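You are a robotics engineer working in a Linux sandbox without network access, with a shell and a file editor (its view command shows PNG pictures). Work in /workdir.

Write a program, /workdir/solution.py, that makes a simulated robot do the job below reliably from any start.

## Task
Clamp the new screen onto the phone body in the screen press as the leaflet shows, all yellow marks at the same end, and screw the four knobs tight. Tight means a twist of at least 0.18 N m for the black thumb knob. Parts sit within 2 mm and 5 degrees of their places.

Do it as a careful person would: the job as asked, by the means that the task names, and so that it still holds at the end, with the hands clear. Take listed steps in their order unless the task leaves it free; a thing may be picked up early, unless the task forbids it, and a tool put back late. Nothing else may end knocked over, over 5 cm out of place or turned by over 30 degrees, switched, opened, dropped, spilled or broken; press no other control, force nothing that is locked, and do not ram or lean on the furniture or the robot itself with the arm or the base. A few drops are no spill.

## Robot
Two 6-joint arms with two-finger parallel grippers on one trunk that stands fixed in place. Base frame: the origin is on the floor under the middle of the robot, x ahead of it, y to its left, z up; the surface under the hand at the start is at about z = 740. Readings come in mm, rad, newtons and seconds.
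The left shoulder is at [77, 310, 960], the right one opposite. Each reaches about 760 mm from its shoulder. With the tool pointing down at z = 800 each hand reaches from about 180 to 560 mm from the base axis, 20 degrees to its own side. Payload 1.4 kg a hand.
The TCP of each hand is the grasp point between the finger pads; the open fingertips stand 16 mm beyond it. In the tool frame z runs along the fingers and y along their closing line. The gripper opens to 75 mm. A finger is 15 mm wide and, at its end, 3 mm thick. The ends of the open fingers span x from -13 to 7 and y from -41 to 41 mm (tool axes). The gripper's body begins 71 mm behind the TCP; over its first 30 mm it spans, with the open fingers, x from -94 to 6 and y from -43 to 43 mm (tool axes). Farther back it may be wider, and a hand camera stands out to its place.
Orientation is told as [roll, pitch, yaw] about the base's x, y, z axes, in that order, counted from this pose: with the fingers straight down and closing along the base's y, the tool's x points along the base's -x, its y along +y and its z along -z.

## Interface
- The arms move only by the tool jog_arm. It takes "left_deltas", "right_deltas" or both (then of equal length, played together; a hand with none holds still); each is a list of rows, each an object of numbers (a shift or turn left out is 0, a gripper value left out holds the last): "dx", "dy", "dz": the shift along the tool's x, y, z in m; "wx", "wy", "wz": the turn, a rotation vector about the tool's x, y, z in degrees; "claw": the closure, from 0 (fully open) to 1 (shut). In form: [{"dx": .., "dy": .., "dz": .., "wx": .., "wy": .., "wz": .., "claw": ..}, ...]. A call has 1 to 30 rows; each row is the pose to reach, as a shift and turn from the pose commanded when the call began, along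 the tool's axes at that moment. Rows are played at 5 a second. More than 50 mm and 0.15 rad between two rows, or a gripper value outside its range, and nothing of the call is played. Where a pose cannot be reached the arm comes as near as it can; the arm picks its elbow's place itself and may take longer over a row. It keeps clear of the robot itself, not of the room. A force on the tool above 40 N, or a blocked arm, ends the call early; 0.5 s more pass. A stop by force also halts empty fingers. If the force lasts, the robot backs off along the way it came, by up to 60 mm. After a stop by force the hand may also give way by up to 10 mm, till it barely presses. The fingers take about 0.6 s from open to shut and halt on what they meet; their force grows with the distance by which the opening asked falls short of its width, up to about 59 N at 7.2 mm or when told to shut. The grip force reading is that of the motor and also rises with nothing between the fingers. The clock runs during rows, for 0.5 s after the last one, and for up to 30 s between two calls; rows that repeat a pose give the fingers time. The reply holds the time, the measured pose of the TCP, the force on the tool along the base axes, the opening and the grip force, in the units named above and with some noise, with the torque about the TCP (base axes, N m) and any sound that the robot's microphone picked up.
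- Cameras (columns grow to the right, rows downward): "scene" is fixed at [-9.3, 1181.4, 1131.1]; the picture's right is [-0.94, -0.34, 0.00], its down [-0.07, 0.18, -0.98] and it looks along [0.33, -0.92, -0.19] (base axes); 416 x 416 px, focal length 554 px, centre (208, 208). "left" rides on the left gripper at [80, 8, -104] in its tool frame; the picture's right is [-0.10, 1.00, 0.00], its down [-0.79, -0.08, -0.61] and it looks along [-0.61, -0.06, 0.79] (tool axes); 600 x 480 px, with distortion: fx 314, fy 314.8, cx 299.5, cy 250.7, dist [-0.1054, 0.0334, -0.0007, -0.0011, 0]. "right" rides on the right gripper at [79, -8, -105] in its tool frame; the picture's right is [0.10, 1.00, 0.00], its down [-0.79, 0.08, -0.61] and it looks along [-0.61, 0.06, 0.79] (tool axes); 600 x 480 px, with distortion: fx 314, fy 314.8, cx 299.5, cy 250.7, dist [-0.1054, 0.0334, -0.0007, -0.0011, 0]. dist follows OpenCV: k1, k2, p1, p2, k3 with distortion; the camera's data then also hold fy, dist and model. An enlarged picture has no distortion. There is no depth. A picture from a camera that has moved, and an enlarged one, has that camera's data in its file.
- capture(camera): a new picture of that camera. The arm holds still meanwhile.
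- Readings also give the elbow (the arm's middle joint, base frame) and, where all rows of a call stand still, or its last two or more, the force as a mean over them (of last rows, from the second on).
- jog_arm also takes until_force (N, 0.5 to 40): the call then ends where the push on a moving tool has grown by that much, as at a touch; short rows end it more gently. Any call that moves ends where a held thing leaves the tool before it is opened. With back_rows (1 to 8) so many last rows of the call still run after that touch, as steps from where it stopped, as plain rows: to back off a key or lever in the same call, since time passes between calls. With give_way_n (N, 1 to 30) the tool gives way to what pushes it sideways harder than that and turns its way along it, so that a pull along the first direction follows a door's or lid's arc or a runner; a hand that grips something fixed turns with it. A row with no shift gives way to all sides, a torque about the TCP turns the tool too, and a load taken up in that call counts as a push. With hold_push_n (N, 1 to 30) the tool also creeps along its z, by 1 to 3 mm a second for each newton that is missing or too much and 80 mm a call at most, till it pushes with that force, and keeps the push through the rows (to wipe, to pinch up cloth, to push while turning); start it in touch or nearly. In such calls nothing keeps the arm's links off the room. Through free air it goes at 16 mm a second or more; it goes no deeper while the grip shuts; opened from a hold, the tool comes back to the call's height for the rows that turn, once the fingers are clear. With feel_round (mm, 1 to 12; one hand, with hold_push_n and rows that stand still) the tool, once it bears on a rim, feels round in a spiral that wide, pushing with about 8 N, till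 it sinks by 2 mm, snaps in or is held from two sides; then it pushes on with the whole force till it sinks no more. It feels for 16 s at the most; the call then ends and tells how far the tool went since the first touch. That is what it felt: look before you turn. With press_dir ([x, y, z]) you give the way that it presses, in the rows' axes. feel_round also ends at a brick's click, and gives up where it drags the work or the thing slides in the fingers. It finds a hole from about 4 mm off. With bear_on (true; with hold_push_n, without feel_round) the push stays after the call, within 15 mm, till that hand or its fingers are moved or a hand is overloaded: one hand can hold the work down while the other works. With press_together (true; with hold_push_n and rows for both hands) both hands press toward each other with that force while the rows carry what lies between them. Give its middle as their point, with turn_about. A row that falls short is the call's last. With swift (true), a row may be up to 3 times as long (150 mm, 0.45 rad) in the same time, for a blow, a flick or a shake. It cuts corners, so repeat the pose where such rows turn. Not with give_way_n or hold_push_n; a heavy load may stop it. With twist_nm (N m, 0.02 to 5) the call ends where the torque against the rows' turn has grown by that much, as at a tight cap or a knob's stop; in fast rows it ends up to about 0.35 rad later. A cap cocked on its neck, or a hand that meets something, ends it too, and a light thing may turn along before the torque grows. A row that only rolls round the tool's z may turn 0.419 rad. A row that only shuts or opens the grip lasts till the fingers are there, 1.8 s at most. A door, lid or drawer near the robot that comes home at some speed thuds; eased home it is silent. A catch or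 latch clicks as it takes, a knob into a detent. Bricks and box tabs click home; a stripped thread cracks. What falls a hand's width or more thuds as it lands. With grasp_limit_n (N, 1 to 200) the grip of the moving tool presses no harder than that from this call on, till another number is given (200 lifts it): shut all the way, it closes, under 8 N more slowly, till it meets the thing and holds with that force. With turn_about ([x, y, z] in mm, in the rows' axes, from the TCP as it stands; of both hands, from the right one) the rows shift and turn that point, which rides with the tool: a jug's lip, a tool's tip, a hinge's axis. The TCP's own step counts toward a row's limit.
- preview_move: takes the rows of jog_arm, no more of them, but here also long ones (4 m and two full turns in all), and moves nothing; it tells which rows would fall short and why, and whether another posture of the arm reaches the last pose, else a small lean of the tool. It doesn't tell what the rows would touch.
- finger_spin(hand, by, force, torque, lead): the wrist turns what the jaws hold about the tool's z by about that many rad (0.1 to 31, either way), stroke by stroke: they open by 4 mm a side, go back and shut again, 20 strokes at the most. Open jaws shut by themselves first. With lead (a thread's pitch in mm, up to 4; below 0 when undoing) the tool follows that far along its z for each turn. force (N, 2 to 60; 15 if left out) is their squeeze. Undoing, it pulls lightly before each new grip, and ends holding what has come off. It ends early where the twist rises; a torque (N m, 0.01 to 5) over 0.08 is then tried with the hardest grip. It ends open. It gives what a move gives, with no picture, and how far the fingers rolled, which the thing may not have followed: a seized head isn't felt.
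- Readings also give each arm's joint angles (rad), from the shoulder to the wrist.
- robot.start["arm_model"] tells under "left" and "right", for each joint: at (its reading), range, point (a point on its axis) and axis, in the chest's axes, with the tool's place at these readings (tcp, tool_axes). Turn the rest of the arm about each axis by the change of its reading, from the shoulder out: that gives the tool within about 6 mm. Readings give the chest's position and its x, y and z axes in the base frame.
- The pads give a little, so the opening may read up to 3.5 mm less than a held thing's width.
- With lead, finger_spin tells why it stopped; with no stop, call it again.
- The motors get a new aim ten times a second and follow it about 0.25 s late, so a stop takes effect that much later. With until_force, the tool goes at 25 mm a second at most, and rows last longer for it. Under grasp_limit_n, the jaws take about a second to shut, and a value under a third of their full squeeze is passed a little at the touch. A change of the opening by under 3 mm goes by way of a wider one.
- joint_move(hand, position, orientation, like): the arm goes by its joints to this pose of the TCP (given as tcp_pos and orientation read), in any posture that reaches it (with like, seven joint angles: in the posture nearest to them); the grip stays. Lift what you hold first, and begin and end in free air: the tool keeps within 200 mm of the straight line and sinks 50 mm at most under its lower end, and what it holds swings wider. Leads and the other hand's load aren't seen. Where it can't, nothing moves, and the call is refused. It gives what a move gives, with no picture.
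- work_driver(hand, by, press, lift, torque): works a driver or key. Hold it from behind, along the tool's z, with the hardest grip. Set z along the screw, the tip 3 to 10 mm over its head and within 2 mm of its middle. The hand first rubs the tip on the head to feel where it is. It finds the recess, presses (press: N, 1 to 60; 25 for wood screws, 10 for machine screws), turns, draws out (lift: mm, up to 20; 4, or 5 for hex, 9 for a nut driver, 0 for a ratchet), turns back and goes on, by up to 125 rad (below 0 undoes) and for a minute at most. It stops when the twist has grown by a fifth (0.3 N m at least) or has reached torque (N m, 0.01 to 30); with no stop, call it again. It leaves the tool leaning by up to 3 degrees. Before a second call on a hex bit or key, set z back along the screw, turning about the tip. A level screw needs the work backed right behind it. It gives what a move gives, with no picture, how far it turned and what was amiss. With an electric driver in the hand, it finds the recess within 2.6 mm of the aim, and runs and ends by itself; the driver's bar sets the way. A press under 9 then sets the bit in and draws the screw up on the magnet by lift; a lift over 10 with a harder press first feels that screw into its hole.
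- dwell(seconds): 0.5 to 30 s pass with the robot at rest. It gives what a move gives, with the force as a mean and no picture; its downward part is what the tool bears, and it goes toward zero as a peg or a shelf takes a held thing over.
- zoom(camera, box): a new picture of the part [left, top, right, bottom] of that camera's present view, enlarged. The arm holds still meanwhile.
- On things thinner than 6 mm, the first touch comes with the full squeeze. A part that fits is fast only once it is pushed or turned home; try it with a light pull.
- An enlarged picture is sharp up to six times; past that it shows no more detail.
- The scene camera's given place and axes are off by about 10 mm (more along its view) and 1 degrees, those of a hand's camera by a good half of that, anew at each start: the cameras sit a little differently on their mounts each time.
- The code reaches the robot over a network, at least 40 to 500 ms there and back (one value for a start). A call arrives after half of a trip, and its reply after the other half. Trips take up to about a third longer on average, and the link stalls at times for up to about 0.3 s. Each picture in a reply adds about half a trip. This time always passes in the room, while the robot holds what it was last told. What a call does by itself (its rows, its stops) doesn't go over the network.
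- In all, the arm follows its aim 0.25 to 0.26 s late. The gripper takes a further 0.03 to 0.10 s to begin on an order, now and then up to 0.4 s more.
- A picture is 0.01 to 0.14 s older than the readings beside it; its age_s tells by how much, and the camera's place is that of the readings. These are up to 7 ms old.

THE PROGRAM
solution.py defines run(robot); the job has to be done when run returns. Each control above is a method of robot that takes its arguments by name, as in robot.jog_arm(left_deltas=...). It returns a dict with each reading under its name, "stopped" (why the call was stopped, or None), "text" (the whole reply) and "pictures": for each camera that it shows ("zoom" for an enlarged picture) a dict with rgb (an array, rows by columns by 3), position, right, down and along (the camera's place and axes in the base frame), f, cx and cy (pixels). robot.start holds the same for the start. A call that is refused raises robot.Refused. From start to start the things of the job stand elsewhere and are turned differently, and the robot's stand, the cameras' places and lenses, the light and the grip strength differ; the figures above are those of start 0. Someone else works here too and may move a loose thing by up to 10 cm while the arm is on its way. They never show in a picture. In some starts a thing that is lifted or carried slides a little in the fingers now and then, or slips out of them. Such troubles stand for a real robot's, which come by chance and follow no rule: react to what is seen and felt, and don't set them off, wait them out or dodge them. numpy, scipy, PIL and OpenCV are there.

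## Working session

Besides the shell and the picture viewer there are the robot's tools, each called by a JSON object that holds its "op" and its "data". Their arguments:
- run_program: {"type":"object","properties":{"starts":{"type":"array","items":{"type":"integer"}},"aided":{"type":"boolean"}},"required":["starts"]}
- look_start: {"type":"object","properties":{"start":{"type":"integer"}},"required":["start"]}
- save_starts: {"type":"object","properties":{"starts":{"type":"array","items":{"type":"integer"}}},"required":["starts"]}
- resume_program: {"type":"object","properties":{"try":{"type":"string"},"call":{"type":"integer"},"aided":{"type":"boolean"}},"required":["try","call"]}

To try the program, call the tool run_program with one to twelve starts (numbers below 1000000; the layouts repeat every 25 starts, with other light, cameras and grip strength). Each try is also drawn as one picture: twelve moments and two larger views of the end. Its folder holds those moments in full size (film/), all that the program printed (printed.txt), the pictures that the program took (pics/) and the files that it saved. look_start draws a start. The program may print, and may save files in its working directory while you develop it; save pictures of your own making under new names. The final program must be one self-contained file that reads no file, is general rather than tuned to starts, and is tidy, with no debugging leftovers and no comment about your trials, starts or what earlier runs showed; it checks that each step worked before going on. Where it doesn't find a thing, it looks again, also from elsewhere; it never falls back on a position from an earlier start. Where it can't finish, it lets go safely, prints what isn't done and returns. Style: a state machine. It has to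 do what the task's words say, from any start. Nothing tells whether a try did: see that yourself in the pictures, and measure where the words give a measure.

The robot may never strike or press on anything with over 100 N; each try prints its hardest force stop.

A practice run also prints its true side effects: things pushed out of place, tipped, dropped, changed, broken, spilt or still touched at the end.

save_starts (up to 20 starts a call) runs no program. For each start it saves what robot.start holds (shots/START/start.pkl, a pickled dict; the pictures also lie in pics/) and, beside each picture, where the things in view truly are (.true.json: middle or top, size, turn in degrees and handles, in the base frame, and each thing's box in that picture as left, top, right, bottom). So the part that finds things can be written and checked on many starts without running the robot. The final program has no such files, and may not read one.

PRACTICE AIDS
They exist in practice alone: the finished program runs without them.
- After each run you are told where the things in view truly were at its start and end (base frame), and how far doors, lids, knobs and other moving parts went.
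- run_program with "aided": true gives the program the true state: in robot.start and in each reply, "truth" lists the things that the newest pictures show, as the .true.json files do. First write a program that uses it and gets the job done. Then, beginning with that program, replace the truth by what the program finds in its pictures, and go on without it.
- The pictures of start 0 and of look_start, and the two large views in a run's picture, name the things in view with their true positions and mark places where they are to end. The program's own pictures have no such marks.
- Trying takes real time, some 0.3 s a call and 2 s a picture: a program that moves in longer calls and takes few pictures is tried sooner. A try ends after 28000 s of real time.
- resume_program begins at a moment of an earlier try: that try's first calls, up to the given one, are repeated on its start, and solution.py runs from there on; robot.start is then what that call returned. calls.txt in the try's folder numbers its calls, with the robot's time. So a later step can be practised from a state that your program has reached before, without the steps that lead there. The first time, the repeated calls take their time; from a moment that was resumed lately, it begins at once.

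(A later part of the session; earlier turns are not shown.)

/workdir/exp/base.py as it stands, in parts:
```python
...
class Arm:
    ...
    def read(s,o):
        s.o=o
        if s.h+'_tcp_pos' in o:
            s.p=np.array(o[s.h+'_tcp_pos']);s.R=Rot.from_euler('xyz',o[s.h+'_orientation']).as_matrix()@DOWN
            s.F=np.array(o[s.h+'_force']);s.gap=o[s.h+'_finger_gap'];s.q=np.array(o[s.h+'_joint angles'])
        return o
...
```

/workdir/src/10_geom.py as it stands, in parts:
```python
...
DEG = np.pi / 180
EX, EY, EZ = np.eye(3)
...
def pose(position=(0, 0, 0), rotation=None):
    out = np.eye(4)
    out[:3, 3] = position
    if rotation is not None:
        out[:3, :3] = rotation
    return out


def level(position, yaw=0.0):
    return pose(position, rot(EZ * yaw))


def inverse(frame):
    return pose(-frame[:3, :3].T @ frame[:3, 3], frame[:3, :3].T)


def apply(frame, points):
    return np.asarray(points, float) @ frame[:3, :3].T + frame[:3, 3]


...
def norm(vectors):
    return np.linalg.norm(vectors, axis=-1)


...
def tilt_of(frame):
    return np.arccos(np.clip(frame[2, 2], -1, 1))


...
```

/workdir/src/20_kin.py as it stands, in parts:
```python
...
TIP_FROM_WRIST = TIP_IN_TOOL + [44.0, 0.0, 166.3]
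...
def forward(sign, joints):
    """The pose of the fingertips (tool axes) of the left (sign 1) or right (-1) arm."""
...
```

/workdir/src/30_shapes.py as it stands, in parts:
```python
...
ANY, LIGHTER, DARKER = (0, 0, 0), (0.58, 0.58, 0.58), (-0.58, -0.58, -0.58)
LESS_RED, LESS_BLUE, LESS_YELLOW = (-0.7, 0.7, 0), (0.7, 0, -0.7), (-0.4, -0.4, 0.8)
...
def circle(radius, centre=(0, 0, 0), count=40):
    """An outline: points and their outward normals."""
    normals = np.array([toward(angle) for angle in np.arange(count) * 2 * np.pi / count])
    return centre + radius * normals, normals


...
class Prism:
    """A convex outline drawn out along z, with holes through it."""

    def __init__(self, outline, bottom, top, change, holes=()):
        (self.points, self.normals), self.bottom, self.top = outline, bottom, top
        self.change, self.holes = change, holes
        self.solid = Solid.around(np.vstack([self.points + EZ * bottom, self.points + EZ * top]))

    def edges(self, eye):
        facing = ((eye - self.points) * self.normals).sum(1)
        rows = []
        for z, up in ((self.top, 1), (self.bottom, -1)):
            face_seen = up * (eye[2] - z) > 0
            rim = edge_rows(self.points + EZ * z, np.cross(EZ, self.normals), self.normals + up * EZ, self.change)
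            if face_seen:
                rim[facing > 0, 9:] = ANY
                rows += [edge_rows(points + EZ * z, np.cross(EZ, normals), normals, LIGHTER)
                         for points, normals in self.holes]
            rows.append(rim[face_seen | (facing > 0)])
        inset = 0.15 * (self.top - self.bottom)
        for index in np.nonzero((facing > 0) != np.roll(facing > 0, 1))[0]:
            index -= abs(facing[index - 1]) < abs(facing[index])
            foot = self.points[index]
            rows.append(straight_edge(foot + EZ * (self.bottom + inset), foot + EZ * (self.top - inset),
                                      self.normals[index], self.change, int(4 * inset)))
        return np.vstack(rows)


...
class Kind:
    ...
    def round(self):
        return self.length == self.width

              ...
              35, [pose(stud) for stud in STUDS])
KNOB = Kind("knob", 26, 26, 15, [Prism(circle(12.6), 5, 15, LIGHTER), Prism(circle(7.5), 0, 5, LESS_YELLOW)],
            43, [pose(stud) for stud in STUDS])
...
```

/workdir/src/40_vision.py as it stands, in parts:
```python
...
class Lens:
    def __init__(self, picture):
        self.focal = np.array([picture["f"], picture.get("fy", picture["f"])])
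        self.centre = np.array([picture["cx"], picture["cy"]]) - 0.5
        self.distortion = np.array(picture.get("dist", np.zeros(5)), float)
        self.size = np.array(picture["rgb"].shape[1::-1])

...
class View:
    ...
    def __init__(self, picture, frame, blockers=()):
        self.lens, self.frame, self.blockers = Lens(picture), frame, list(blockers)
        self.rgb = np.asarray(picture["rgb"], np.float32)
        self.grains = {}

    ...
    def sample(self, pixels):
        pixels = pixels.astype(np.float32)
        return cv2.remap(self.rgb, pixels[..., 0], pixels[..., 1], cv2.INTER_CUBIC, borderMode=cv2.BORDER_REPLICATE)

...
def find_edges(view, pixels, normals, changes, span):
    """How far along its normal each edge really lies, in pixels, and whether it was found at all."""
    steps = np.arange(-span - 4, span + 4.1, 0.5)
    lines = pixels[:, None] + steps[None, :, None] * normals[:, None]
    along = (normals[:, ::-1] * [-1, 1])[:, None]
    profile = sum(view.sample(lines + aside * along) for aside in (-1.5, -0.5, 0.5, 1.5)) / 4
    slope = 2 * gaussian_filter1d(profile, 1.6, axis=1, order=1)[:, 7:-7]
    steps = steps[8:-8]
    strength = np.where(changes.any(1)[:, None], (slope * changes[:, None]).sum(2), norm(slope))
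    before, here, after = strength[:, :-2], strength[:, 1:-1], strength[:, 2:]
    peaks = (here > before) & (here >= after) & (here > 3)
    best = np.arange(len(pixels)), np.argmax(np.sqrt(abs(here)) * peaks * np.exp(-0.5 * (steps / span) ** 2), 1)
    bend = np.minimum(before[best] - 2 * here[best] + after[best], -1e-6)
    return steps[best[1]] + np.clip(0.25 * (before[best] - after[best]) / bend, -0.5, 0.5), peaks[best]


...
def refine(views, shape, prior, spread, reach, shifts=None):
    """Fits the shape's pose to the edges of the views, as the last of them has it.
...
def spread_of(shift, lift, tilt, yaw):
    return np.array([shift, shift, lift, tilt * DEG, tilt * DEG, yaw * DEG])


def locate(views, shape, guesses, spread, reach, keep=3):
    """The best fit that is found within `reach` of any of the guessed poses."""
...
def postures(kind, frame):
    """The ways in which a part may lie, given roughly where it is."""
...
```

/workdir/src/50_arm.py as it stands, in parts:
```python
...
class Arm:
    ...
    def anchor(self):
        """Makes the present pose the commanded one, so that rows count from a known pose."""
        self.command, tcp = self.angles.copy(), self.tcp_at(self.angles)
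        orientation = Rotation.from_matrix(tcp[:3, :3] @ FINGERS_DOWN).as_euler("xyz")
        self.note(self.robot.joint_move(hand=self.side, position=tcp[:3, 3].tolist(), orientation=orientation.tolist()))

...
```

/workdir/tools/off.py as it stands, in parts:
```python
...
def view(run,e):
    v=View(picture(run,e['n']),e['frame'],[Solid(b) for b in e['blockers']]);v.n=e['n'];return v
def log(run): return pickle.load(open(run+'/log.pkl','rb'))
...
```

View /tmp/m.png

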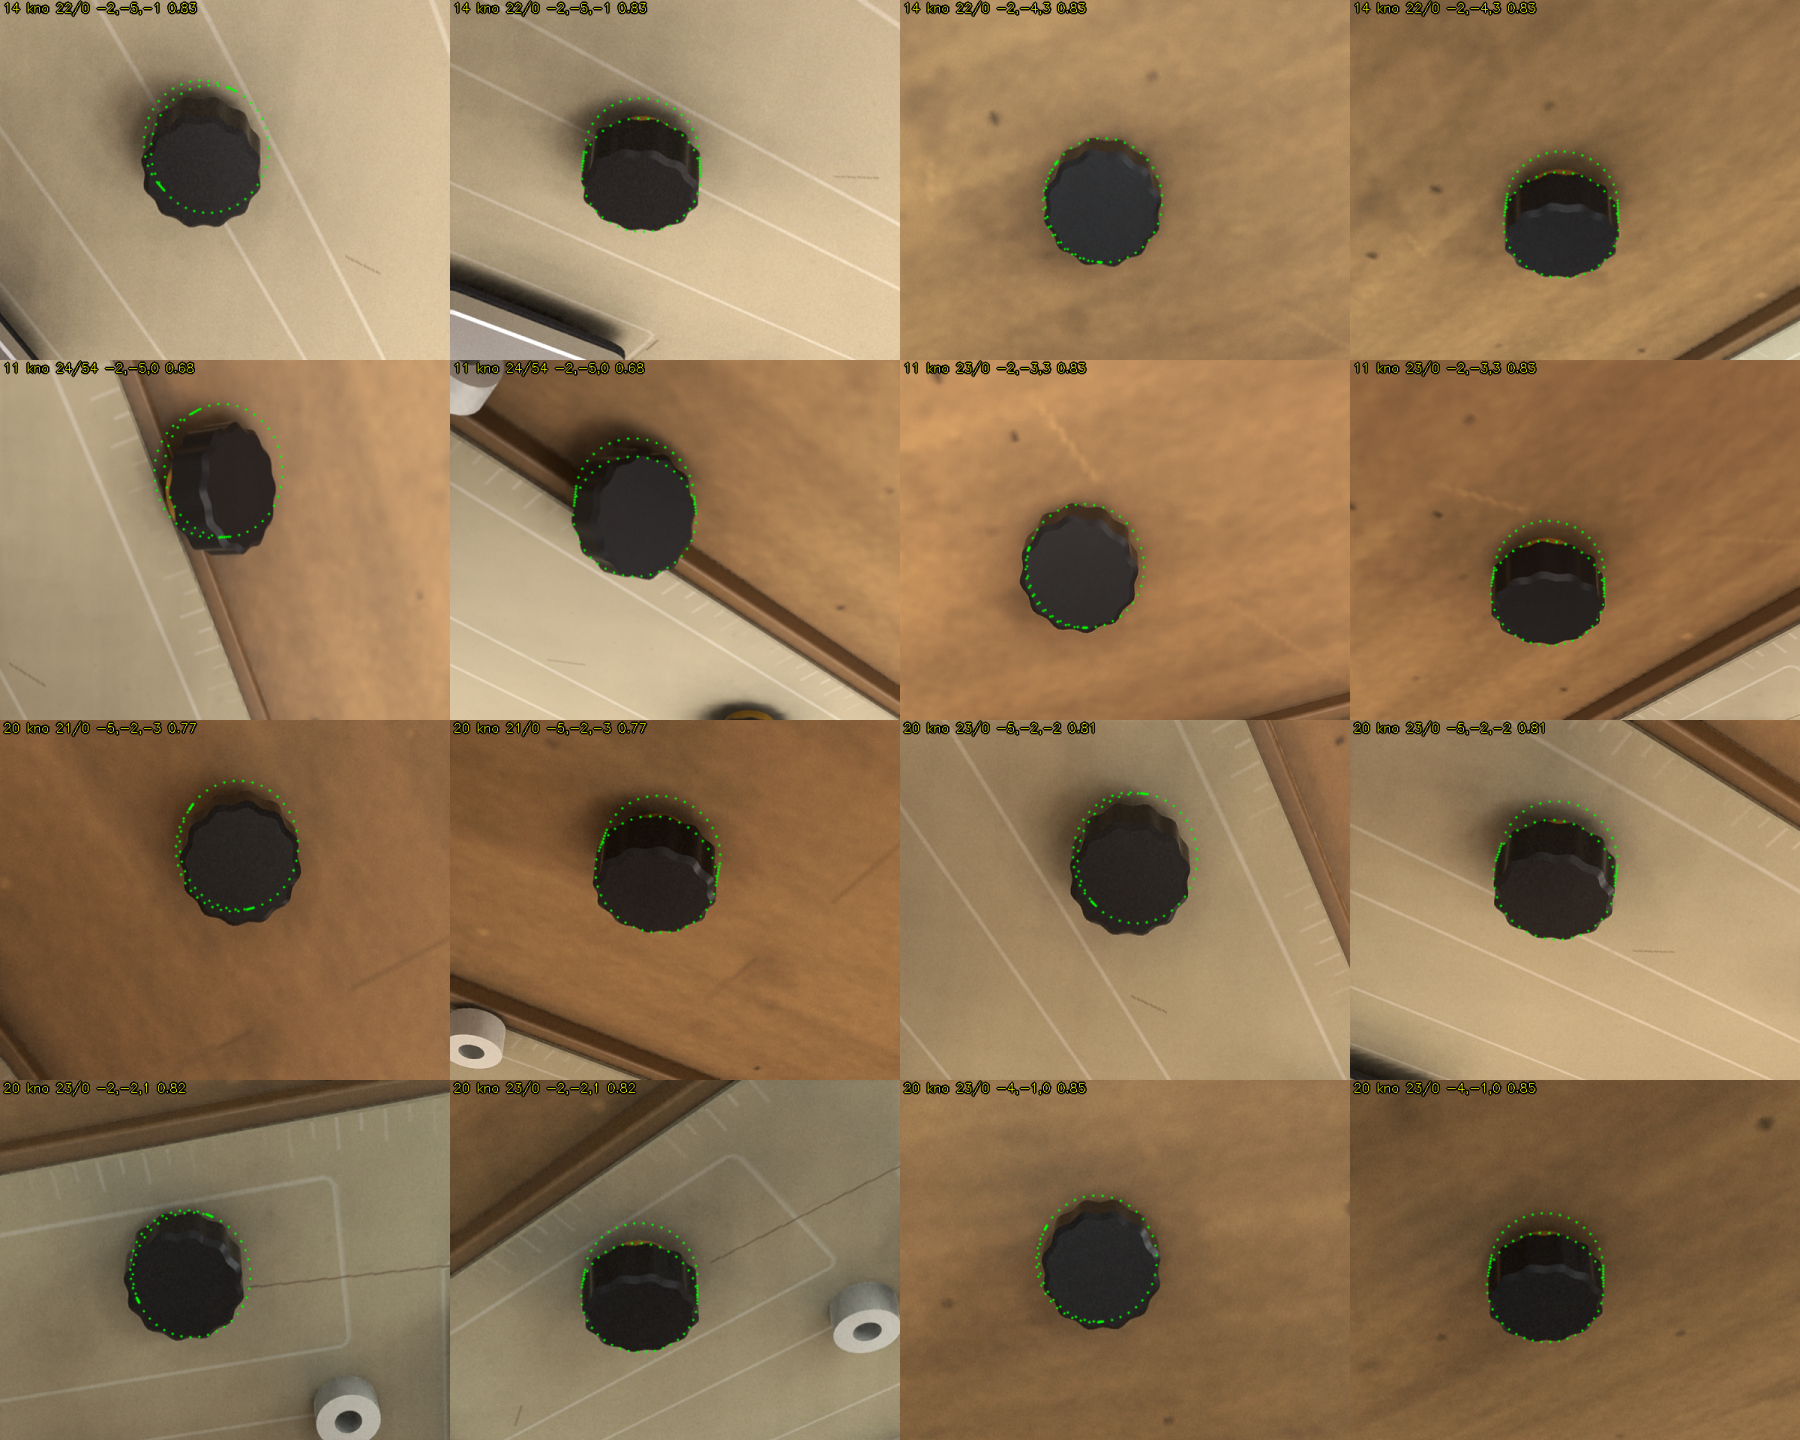

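```bash
cd /workdir && python3 - <<'E'
s=open('src/30_shapes.py').read()
s=s.replace("def __init__(self, outline, bottom, top, change, holes=()):","def __init__(self, outline, bottom, top, change, holes=(), creases=True):")
s=s.replace("self.change, self.holes = change, holes","self.change, self.holes, self.creases = change, holes, creases")
s=s.replace("rows.append(rim[face_seen | (facing > 0)])","rows.append(rim[face_seen | (facing > 0) if self.creases else face_seen ^ (facing > 0)])")
s=s.replace("Prism(circle(12.6), 5, 15, LIGHTER)","Prism(circle(12.6, count=56), 5.3, 14.7, LIGHTER, creases=False)")
s=s.replace('"""A convex outline drawn out along z, with holes through it."""','"""A convex outline drawn out along z, with holes through it. Creases are the edges between two seen faces."""')
open('src/30_shapes.py','w').write(s)
s=open('src/40_vision.py').read()
a=s.index("    steps = np.arange(-span - 4");b=s.index("    bend = np.minimum")
s=s[:a]+'''    steps = np.arange(-span - 6, span + 6.1, 0.5)
    lines = pixels[:, None] + steps[None, :, None] * normals[:, None]
    along = (normals[:, ::-1] * [-1, 1])[:, None]
    profile = sum(view.sample(lines + aside * along) for aside in (-1.5, -0.5, 0.5, 1.5)) / 4
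    slope = 2 * gaussian_filter1d(profile, 1.6, axis=1, order=1)
    strength = np.where(changes.any(1)[:, None], (slope * changes[:, None]).sum(2), norm(slope))
    steps, before, here, after = steps[12:-12], strength[:, 11:-13], strength[:, 12:-12], strength[:, 13:-11]
    sharp = np.maximum(here - np.minimum(strength[:, 5:-19], strength[:, 19:-5]).clip(0), 0)     # a shadow's edge is soft
    peaks = (here > before) & (here >= after) & (sharp > 2.5)
    best = np.arange(len(pixels)), np.argmax(np.sqrt(sharp) * peaks * np.exp(-0.5 * (steps / span) ** 2), 1)
'''+s[b:]
open('src/40_vision.py','w').write(s)
E
python3 /tmp/t5.py co,kn
```

```text
14 0.4s col 0/0 -1,-5,-2 0.99 | kno 55/55 2,-4,-2 0.80 | col 40/40 -1,-4,-1 1.00 | kno 5/0 1,-3,-2 0.85 | kno 4/0 0,-3,-2 0.84 | kno 4/0 -1,-5,4 0.81 | col 0/0 -2,-4,2 0.99 | col 0/0 -1,-2,2 0.99
11 0.4s col 0/0 2,-6,-1 1.00 | kno 5/0 2,-1,-2 0.79 | col 0/0 1,-5,-1 1.00 | col 89/90 1,-5,0 0.94 | kno 54/54 2,-3,-2 0.76 | kno 4/0 1,-5,2 0.82 | kno 10/0 -2,-2,4 0.79 | col 0/0 0,-2,2 0.99
20 0.5s col 0/0 -6,-4,-2 0.99 | col 0/0 -6,-6,-2 0.99 | col 0/0 -5,-4,-2 0.99 | kno 5/0 -4,-3,-2 0.76 | kno 5/0 -4,-1,-1 0.77 | kno 3/0 -1,-3,2 0.86 | col 0/0 -1,1,2 0.99 | kno 5/0 -3,-2,1 0.78
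2 0.4s col 0/0 -3,-7,-1 1.00 | col 0/0 -4,-4,1 1.00 | kno 6/0 -2,-3,0 0.74 | kno 25/83 4,-4,0 0.00 | kno 45/0 -8,1,-11 0.79 | kno 5/0 -1,-3,3 0.85 | col 0/0 1,3,3 1.00 | col 0/0 -2,-2,3 0.99
9 0.5s col 1/0 -6,-6,-2 0.99 | kno 5/0 -4,-5,-2 0.75 | col 90/90 -5,-5,-1 0.96 | kno 6/0 -2,1,-2 0.78 | kno 5/0 -2,0,1 0.74 | col 0/0 -1,-2,0 0.96 | kno 4/0 -1,4,2 0.76 | col 0/0 -3,-2,1 1.00
```

View /tmp/m.png

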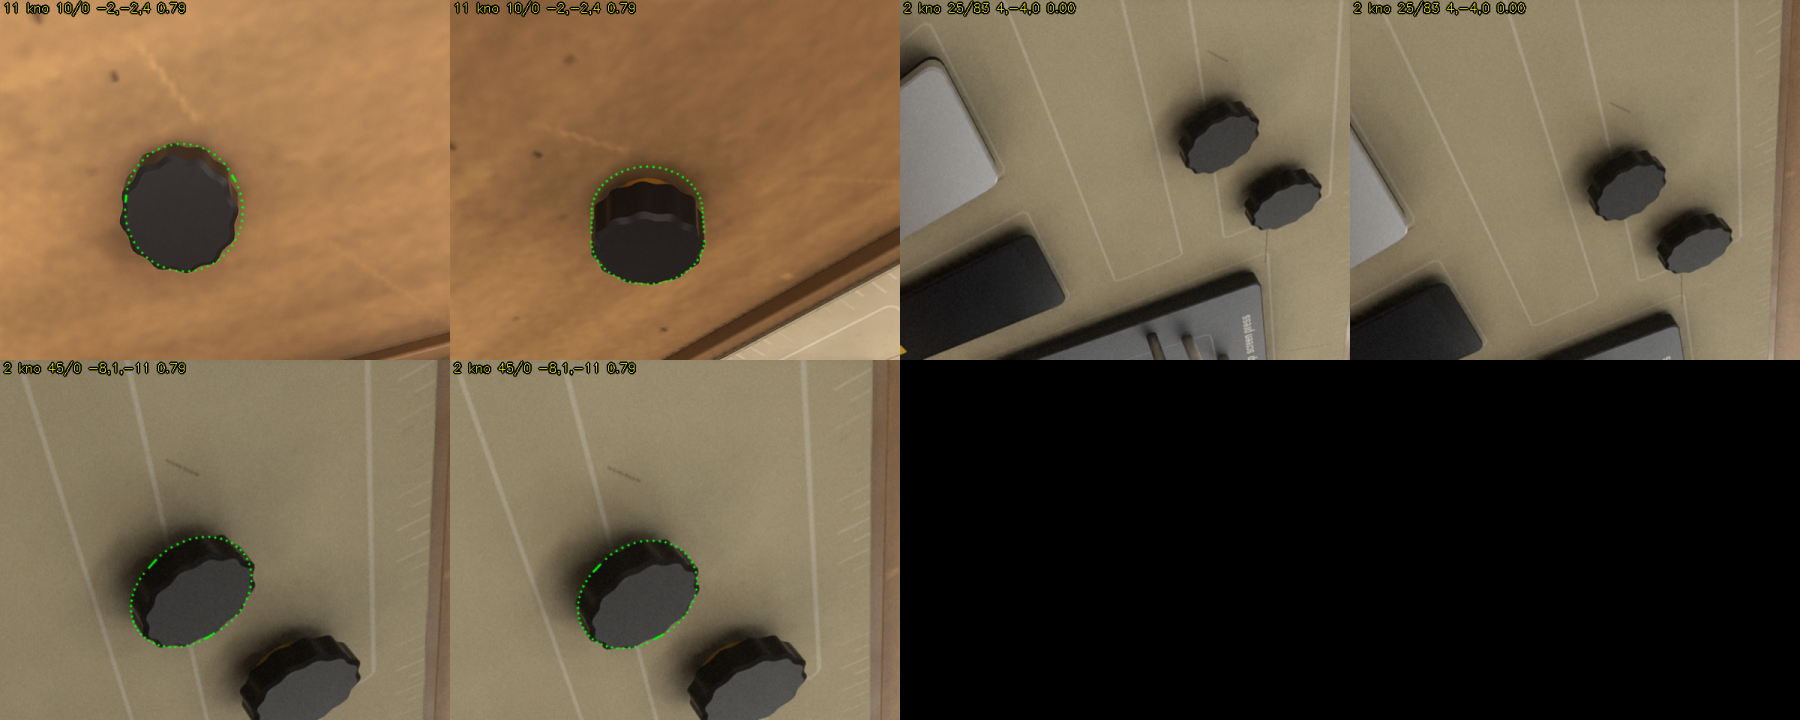

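```bash
cd /workdir && cat > /tmp/t6.py <<'E'
exec(open('/workdir/tools/off.py').read())
for s in (2,14,11,20,9):
  L=log(f'runs/011_start{s}');C={e['n']:e for e in L if e['kind']=='call'};prev=None
  for e in L:
    if e['kind']=='look':
        if abs(e['command']-e['angles']).max()>.04:
            print(s,e['n'],'prev',prev['command'],'cmd',e['command'],'read',e['angles']);c=C[e['n']-1]
            print('   ',len(list(c['kw'].values())[0]),c['o']['t']-C[e['n']-3]['o']['t'],[l for l in c['o']['text'].split('\n') if not l.startswith(('left','right','chest','t:','truth'))][:3])
        prev=e
E
python3 /tmp/t6.py | cut -c1-400 | head -20
```

```text
2 80 prev [ 0.23  0.27  1.94  1.   -0.   -0.41] cmd [ 0.16 -0.42  2.71  0.4   0.01  0.02] read [ 0.17 -0.38  2.62  0.49  0.01 -0.03]
    10 2.0 []
2 82 prev [ 0.16 -0.42  2.71  0.4   0.01  0.02] cmd [ 0.46  0.34  1.84  1.03 -0.   -0.41] read [ 0.46  0.37  1.78  1.1   0.   -0.44]
    12 3.1000000000000085 []
2 84 prev [ 0.46  0.34  1.84  1.03 -0.   -0.41] cmd [ 0.39 -0.34  2.65  0.38  0.01  0.03] read [ 0.38 -0.32  2.57  0.46  0.03 -0.03]
    11 2.8999999999999915 []
2 86 prev [ 0.39 -0.34  2.65  0.38  0.01  0.03] cmd [ 0.21  0.99  0.75  1.18  0.18 -0.49] read [ 0.24  1.19  0.42  1.4   0.18 -0.51]
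    14 3.5 []
2 88 prev [ 0.21  0.99  0.75  1.18  0.18 -0.49] cmd [0.27 0.62 1.48 0.59 0.   0.04] read [ 0.24  1.19  0.3   1.42  0.18 -0.51]
    11 0.8000000000000114 []
2 90 prev [0.27 0.62 1.48 0.59 0.   0.04] cmd [ 0.49  0.57  1.47  1.17 -0.   -0.42] read [ 0.24  1.2   0.3   1.43  0.18 -0.51]
    16 0.8999999999999915 []
2 92 prev [ 0.49  0.57  1.47  1.17 -0.   -0.42] cmd [ 0.44 -0.06  2.42  0.34  0.01  0.03] read [ 0.24  1.22  0.28  1.46  0.18 -0.51]
    19 0.9000000000000057 []
2 94 prev [ 0.44 -0.06  2.42  0.34  0.01  0.03] cmd [ 0.49  0.72  1.2   1.14  0.09 -0.47] read [ 0.24  1.22  0.26  1.46  0.18 -0.51]
    18 0.8999999999999915 []
2 96 prev [ 0.49  0.72  1.2   1.14  0.09 -0.47] cmd [0.5  0.27 2.03 0.39 0.01 0.03] read [ 0.24  1.24  0.26  1.47  0.18 -0.51]
    17 0.8000000000000114 []
2 98 prev [0.5  0.27 2.03 0.39 0.01 0.03] cmd [ 0.74  0.59  1.46  1.15 -0.   -0.42] read [ 0.24  1.21  0.3   1.44  0.18 -0.51]
    18 0.9000000000000057 []Traceback (most recent call last):
  File "/tmp/t6.py", line 8, in <module>
    print('   ',len(list(c['kw'].values())[0]),c['o']['t']-C[e['n']-3]['o']['t'],[l for l in c['o']['text'].split('\n') if not l.startswith(('left','right','chest','t:','truth'))][:3])
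                                                           ~~~~~~~~~~~~~~~~^^^^^
KeyError: 't'
```

```bash
cd /workdir && cat > /tmp/t6.py <<'E'
exec(open('/workdir/tools/off.py').read())
L=log(f'runs/011_start2');C={e['n']:e for e in L if e['kind']=='call'}
for n in (77,79,87): print(n,[k for k in C[n]['o'] if not k.startswith(('left','right','chest'))],C[n]['o']['stopped'],repr(C[n]['o']['text'][:200]),repr(C[n]['o']['text'][-200:]))
for s in (2,14,11,20,9):
  L=log(f'runs/011_start{s}')
  for side in('left','right'): print(s,side[0],' '.join('%d:%d'%(e['n'],(e['command']-e['angles'])[2]*1e3) for e in L if e['kind']=='look' and e['side']==side and (s==2 or abs(e['command']-e['angles'])[2]>.025)))
E
python3 /tmp/t6.py | cut -c1-700 | head -20
```

```text
77 ['stopped', 'text', 't', 'truth'] None 't: 113.6\nleft_tcp_pos: [299.5, 415.7, 955.7]\nleft_orientation: [-0.021, -0.032, 0.024]\nleft_force: [-0.4, -1.2, -0.5]\nleft_torque: [0.01, 0.02, 0.02]\nleft_finger_gap: 75.0\nleft_grip_force: 0.1\nleft_jo' "right_elbow: [151.9, -278.9, 1212.9]\nright joints allow a turn about the tool's z of: [2.618, -1.571]\nchest position: [0.0, -0.1, 960.0]\nchest axes: [[1.0, 0.0, 0.0], [0.0, 1.0, 0.0], [0.0, 0.0, 1.0]]"
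79 ['stopped', 'text', 't', 'truth'] None 't: 115.6\nleft_tcp_pos: [299.5, 415.7, 955.6]\nleft_orientation: [-0.021, -0.032, 0.024]\nleft_force: [0.3, -1.2, 0.2]\nleft_torque: [0.02, 0.03, 0.02]\nleft_finger_gap: 75.0\nleft_grip_force: 0.0\nleft_join' " body; short by 6.0 mm and 0.07 rad)\nright joints allow a turn about the tool's z of: [2.269, -2.269]\nchest position: [0.0, -0.1, 960.0]\nchest axes: [[1.0, 0.0, 0.0], [0.0, 1.0, 0.0], [0.0, 0.0, 1.0]]"
87 ['stopped', 'text', 't', 'truth'] None 't: 125.9\nleft_tcp_pos: [299.5, 415.8, 955.5]\nleft_orientation: [-0.021, -0.032, 0.024]\nleft_force: [-0.3, -0.3, -0.4]\nleft_torque: [-0.01, 0.03, 0.02]\nleft_finger_gap: 75.0\nleft_grip_force: 0.0\nleft_j' "shoulder); short by 3.0 mm and 0.017 rad)\nright joints allow a turn about the tool's z of: [0.0, 0.0]\nchest position: [0.0, -0.1, 960.0]\nchest axes: [[1.0, 0.0, 0.0], [0.0, 1.0, 0.0], [0.0, 0.0, 1.0]]"
2 l 5:-2 7:-6 9:-9 11:-7 13:5 15:-2 17:-7 19:4 21:-14 23:-18 25:0 27:0 29:-6 31:13 33:-6 35:-9 37:-11 107:-4 109:3 111:-7 113:7 115:3 117:-13 119:-3 121:0 123:0 125:-13 127:-1 130:0 134:-2 138:0 142:0
2 r 39:2 41:-9 43:5 45:5 47:4 49:-2 51:-1 53:-6 55:-18 57:-23 59:-8 61:-3 63:-10 65:0 67:2 69:-5 71:-7 74:-4 76:2 78:4 80:91 82:68 84:75 86:326 88:1179 90:1171 92:2141 94:943 96:1763 98:1169 100:2133 102:726 104:1382
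14 l 
14 r 78:-25
11 l 
11 r 49:26
20 l 134:25
20 r 
9 l 
9 r 61:-26
```

```bash
cd /workdir && cat > /tmp/t6.py <<'E'
exec(open('/workdir/tools/off.py').read())
for s in (2,14,11,20,9):
  L=log(f'runs/011_start{s}')
  for e in L:
    if e['kind']=='call' and e['n']<88+100*(s!=2):
        for l in e['o']['text'].split('\n'):
            if 'short' in l: print(s,e['n'],l)
E
python3 /tmp/t6.py | cut -c1-500 | head -20
```

```text
2 79 right hand out of reach, approached as far as the arm can: row 7 (row 7: the arm would meet the robot's body; short by 6.0 mm and 0.07 rad)
2 87 right hand out of reach, approached as far as the arm can: row 1 (row 1: joint 4 at its end (1 is at the shoulder); short by 3.0 mm and 0.017 rad)
9 107 right hand out of reach, approached as far as the arm can: row 8 (row 8: the arm would meet the robot's body; short by 10.0 mm and 0.017 rad)
```

```bash
cd /workdir && cat > /tmp/t6.py <<'E'
exec(open('/workdir/tools/off.py').read())
for s in (2,14,11,20,9):
  L=log(f'runs/011_start{s}')
  for e in L:
    if e['kind']=='look' and (e['angles'][1]<-.25 or (s,e['n'])==(9,108)):
        T=forward(1 if e['side']=='left' else -1,e['angles'])
        print(s,e['n'],e['side'],e['angles'],'tip',T[:3,3].round(),'cam',e['frame'][:3,3].round(),'wrist',apply(T,-TIP_FROM_WRIST).round())
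E
python3 /tmp/t6.py | cut -c1-500 | head -20
```

```text
2 80 right [ 0.17 -0.38  2.62  0.49  0.01 -0.03] tip [ 264. -264.  845.] cam [ 183. -286.  920.] wrist [ 238. -270. 1032.]
2 84 right [ 0.38 -0.32  2.57  0.46  0.03 -0.03] tip [ 267. -211.  849.] cam [ 191. -252.  922.] wrist [ 241. -227. 1035.]
11 113 left [-0.39 -0.26  2.68  0.27 -0.02 -0.06] tip [267. 208. 819.] cam [166. 260. 902.] wrist [ 237.  228. 1005.]
9 108 right [ 1.03 -0.2   2.54  0.21  0.06 -0.06] tip [202. -49. 852.] cam [ 145. -174.  908.] wrist [ 177. -105. 1031.]
9 121 left [-0.2  -0.34  2.7   0.32  0.02 -0.05] tip [276. 258. 828.] cam [164. 280. 902.] wrist [ 237.  264. 1012.]
```

View /workdir/runs/011_start9/film.png

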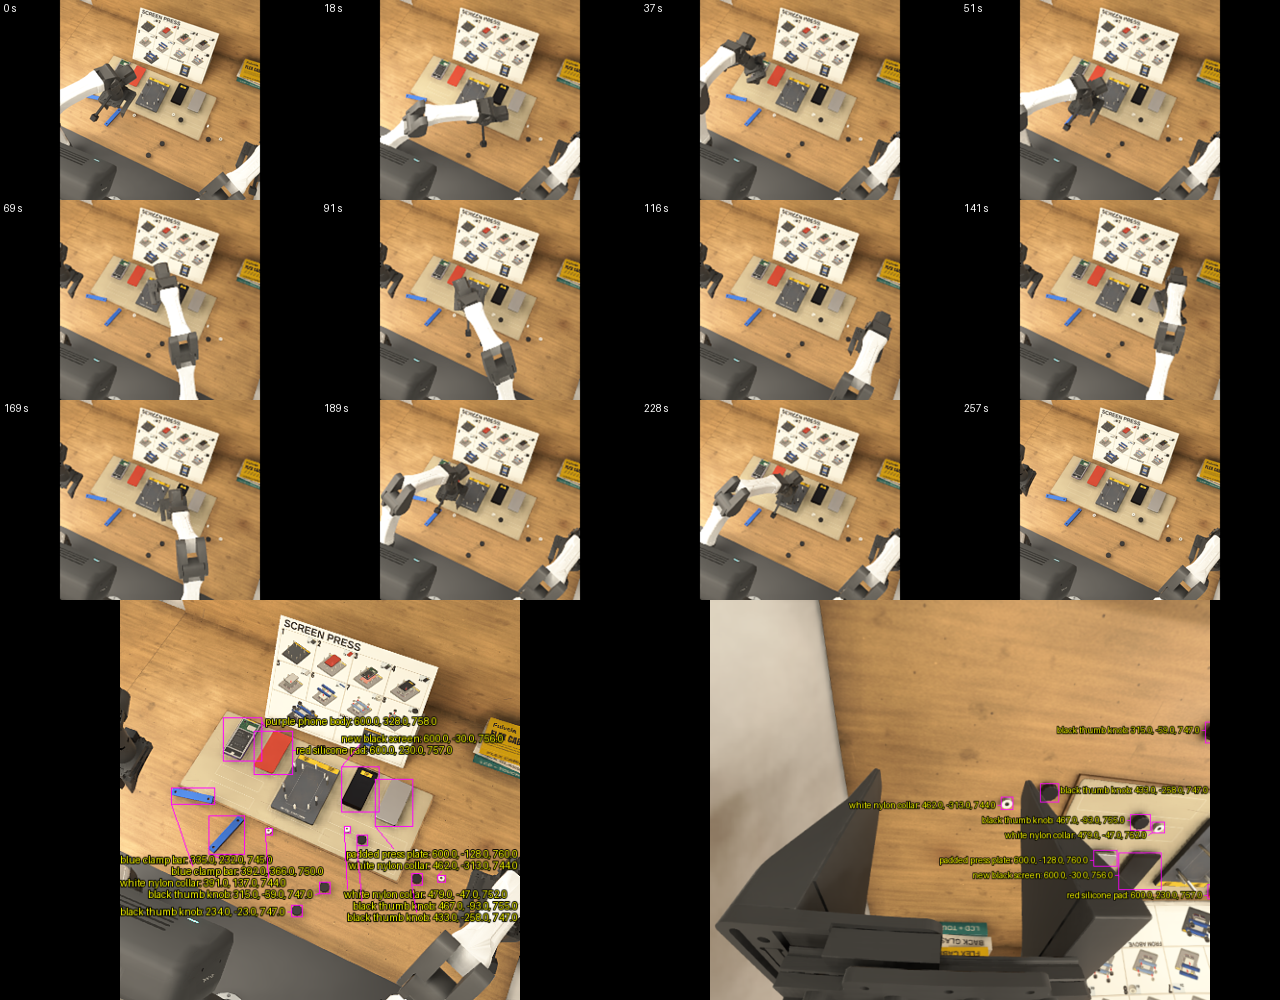

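```bash
cd /workdir
cat > /tmp/t7.py <<'E'
exec(open('/workdir/tools/off.py').read())
TR={14:(538,150),11:(538,150),20:(588,150),9:(538,100)}
D=[]
for s,xy in TR.items():
    run=f'runs/011_start{s}';L=log(run);press=[e for e in L if e['kind']=='calib'][0]['press'];W=press@inverse(pose((*xy,760)));G={}
    for e in L:
        if e.get('tag')=='close' and 'knob' in e['thing']['name']:G.setdefault(tuple(e['thing']['centre']),[]).append(e)
    for c,es in G.items():
        vs=[view(run,e) for e in es];D.append((vs,locate(vs,KNOB,postures(KNOB,W@level(np.array(c)-EZ*7)),spread_of(8,6,20,8),14).frame,es[0]['thing']['tilt']))
for r,z0,z1,rb in [(12.6,5.3,14.7,7.5),(12.6,5.7,14.3,7.5),(12.6,6,14,7.5),(12.6,6.5,14.3,7.5),(12.6,6.5,14.3,8),(12.6,6,14,8),(12.6,5.5,13.5,7.5),(12.6,5.5,13.5,8),(12.6,6,14,7),(12.6,7,14.5,7.5)]:
    KNOB.prisms=[Prism(circle(r,count=56),z0,z1,LIGHTER,creases=False),Prism(circle(rb),0,5,LESS_YELLOW)]
    F=[refine(vs,KNOB,f,spread_of(8,6,20,8),1.5) for vs,f,t in D];e=[tilt_of(f.frame)/DEG-d[2] for f,d in zip(F,D)]
    print(r,z0,z1,rb,'%.1f %.1f %.3f'%(np.mean(np.abs(e)),np.max(np.abs(e)),np.mean([f.share for f in F])))
E
python3 /tmp/t7.py; sed -i 's/if abs(ti-t\[.tilt.\])>8 or f.share<.6/if (s==14 and k.flat) or s!=2 and (abs(ti-t["tilt"])>3 or f.share<.6)/' /tmp/t5.py; python3 /tmp/t5.py re,ph,sc,pr,cl
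```

```text
12.6 5.3 14.7 7.5 8.4 37.7 0.714
12.6 5.7 14.3 7.5 6.5 32.5 0.727
12.6 6 14 7.5 4.9 26.7 0.748
12.6 6.5 14.3 7.5 5.0 30.9 0.731
12.6 6.5 14.3 8 5.2 30.9 0.683
12.6 6 14 8 5.1 26.7 0.719
12.6 5.5 13.5 7.5 5.4 27.8 0.738
12.6 5.5 13.5 8 5.4 27.8 0.746
12.6 6 14 7 4.8 26.7 0.745
12.6 7 14.5 7.5 4.8 25.1 0.712
14 0.3s pre 0/0 2,1,-2 0.79 | scr 0/0 5,-2,2 0.87 | red 0/0 0,3,1 0.83 | cla 18/21 -1,1,0 0.96 | pho 2/0 5,6,-6 0.67 | cla 0/0 -1,2,0 0.90
11 0.3s pre 2/0 -1,-1,0 0.63 | scr 0/0 4,-3,3 0.94 | red 0/0 2,2,1 0.84 | cla 0/0 2,0,0 0.96 | pho 1/0 10,3,-6 0.67 | cla 12/14 1,3,0 0.95
20 0.3s pre 0/0 -1,-1,-3 0.84 | scr 0/0 2,0,3 0.88 | cla 7/8 -1,0,-1 0.85 | red 0/0 1,3,1 0.90 | pho 0/0 9,6,-6 0.74 | cla 0/0 -2,3,-1 0.95
2 0.3s pre 2/0 1,-22,0 0.17 | cla 19/0 4,-4,0 0.00 | scr 0/0 -11,-11,-3 0.73 | red 0/0 1,4,1 0.82 | cla 0/0 0,1,1 0.89 | pho 2/0 7,7,-7 0.69
9 0.4s pre 0/0 -1,-1,-3 0.82 | scr 0/0 1,2,-3 0.75 | red 0/0 -1,3,0 0.84 | cla 0/0 -2,0,-1 0.89 | pho 1/0 7,4,-9 0.85 | cla 14/15 -3,2,-1 0.99
```

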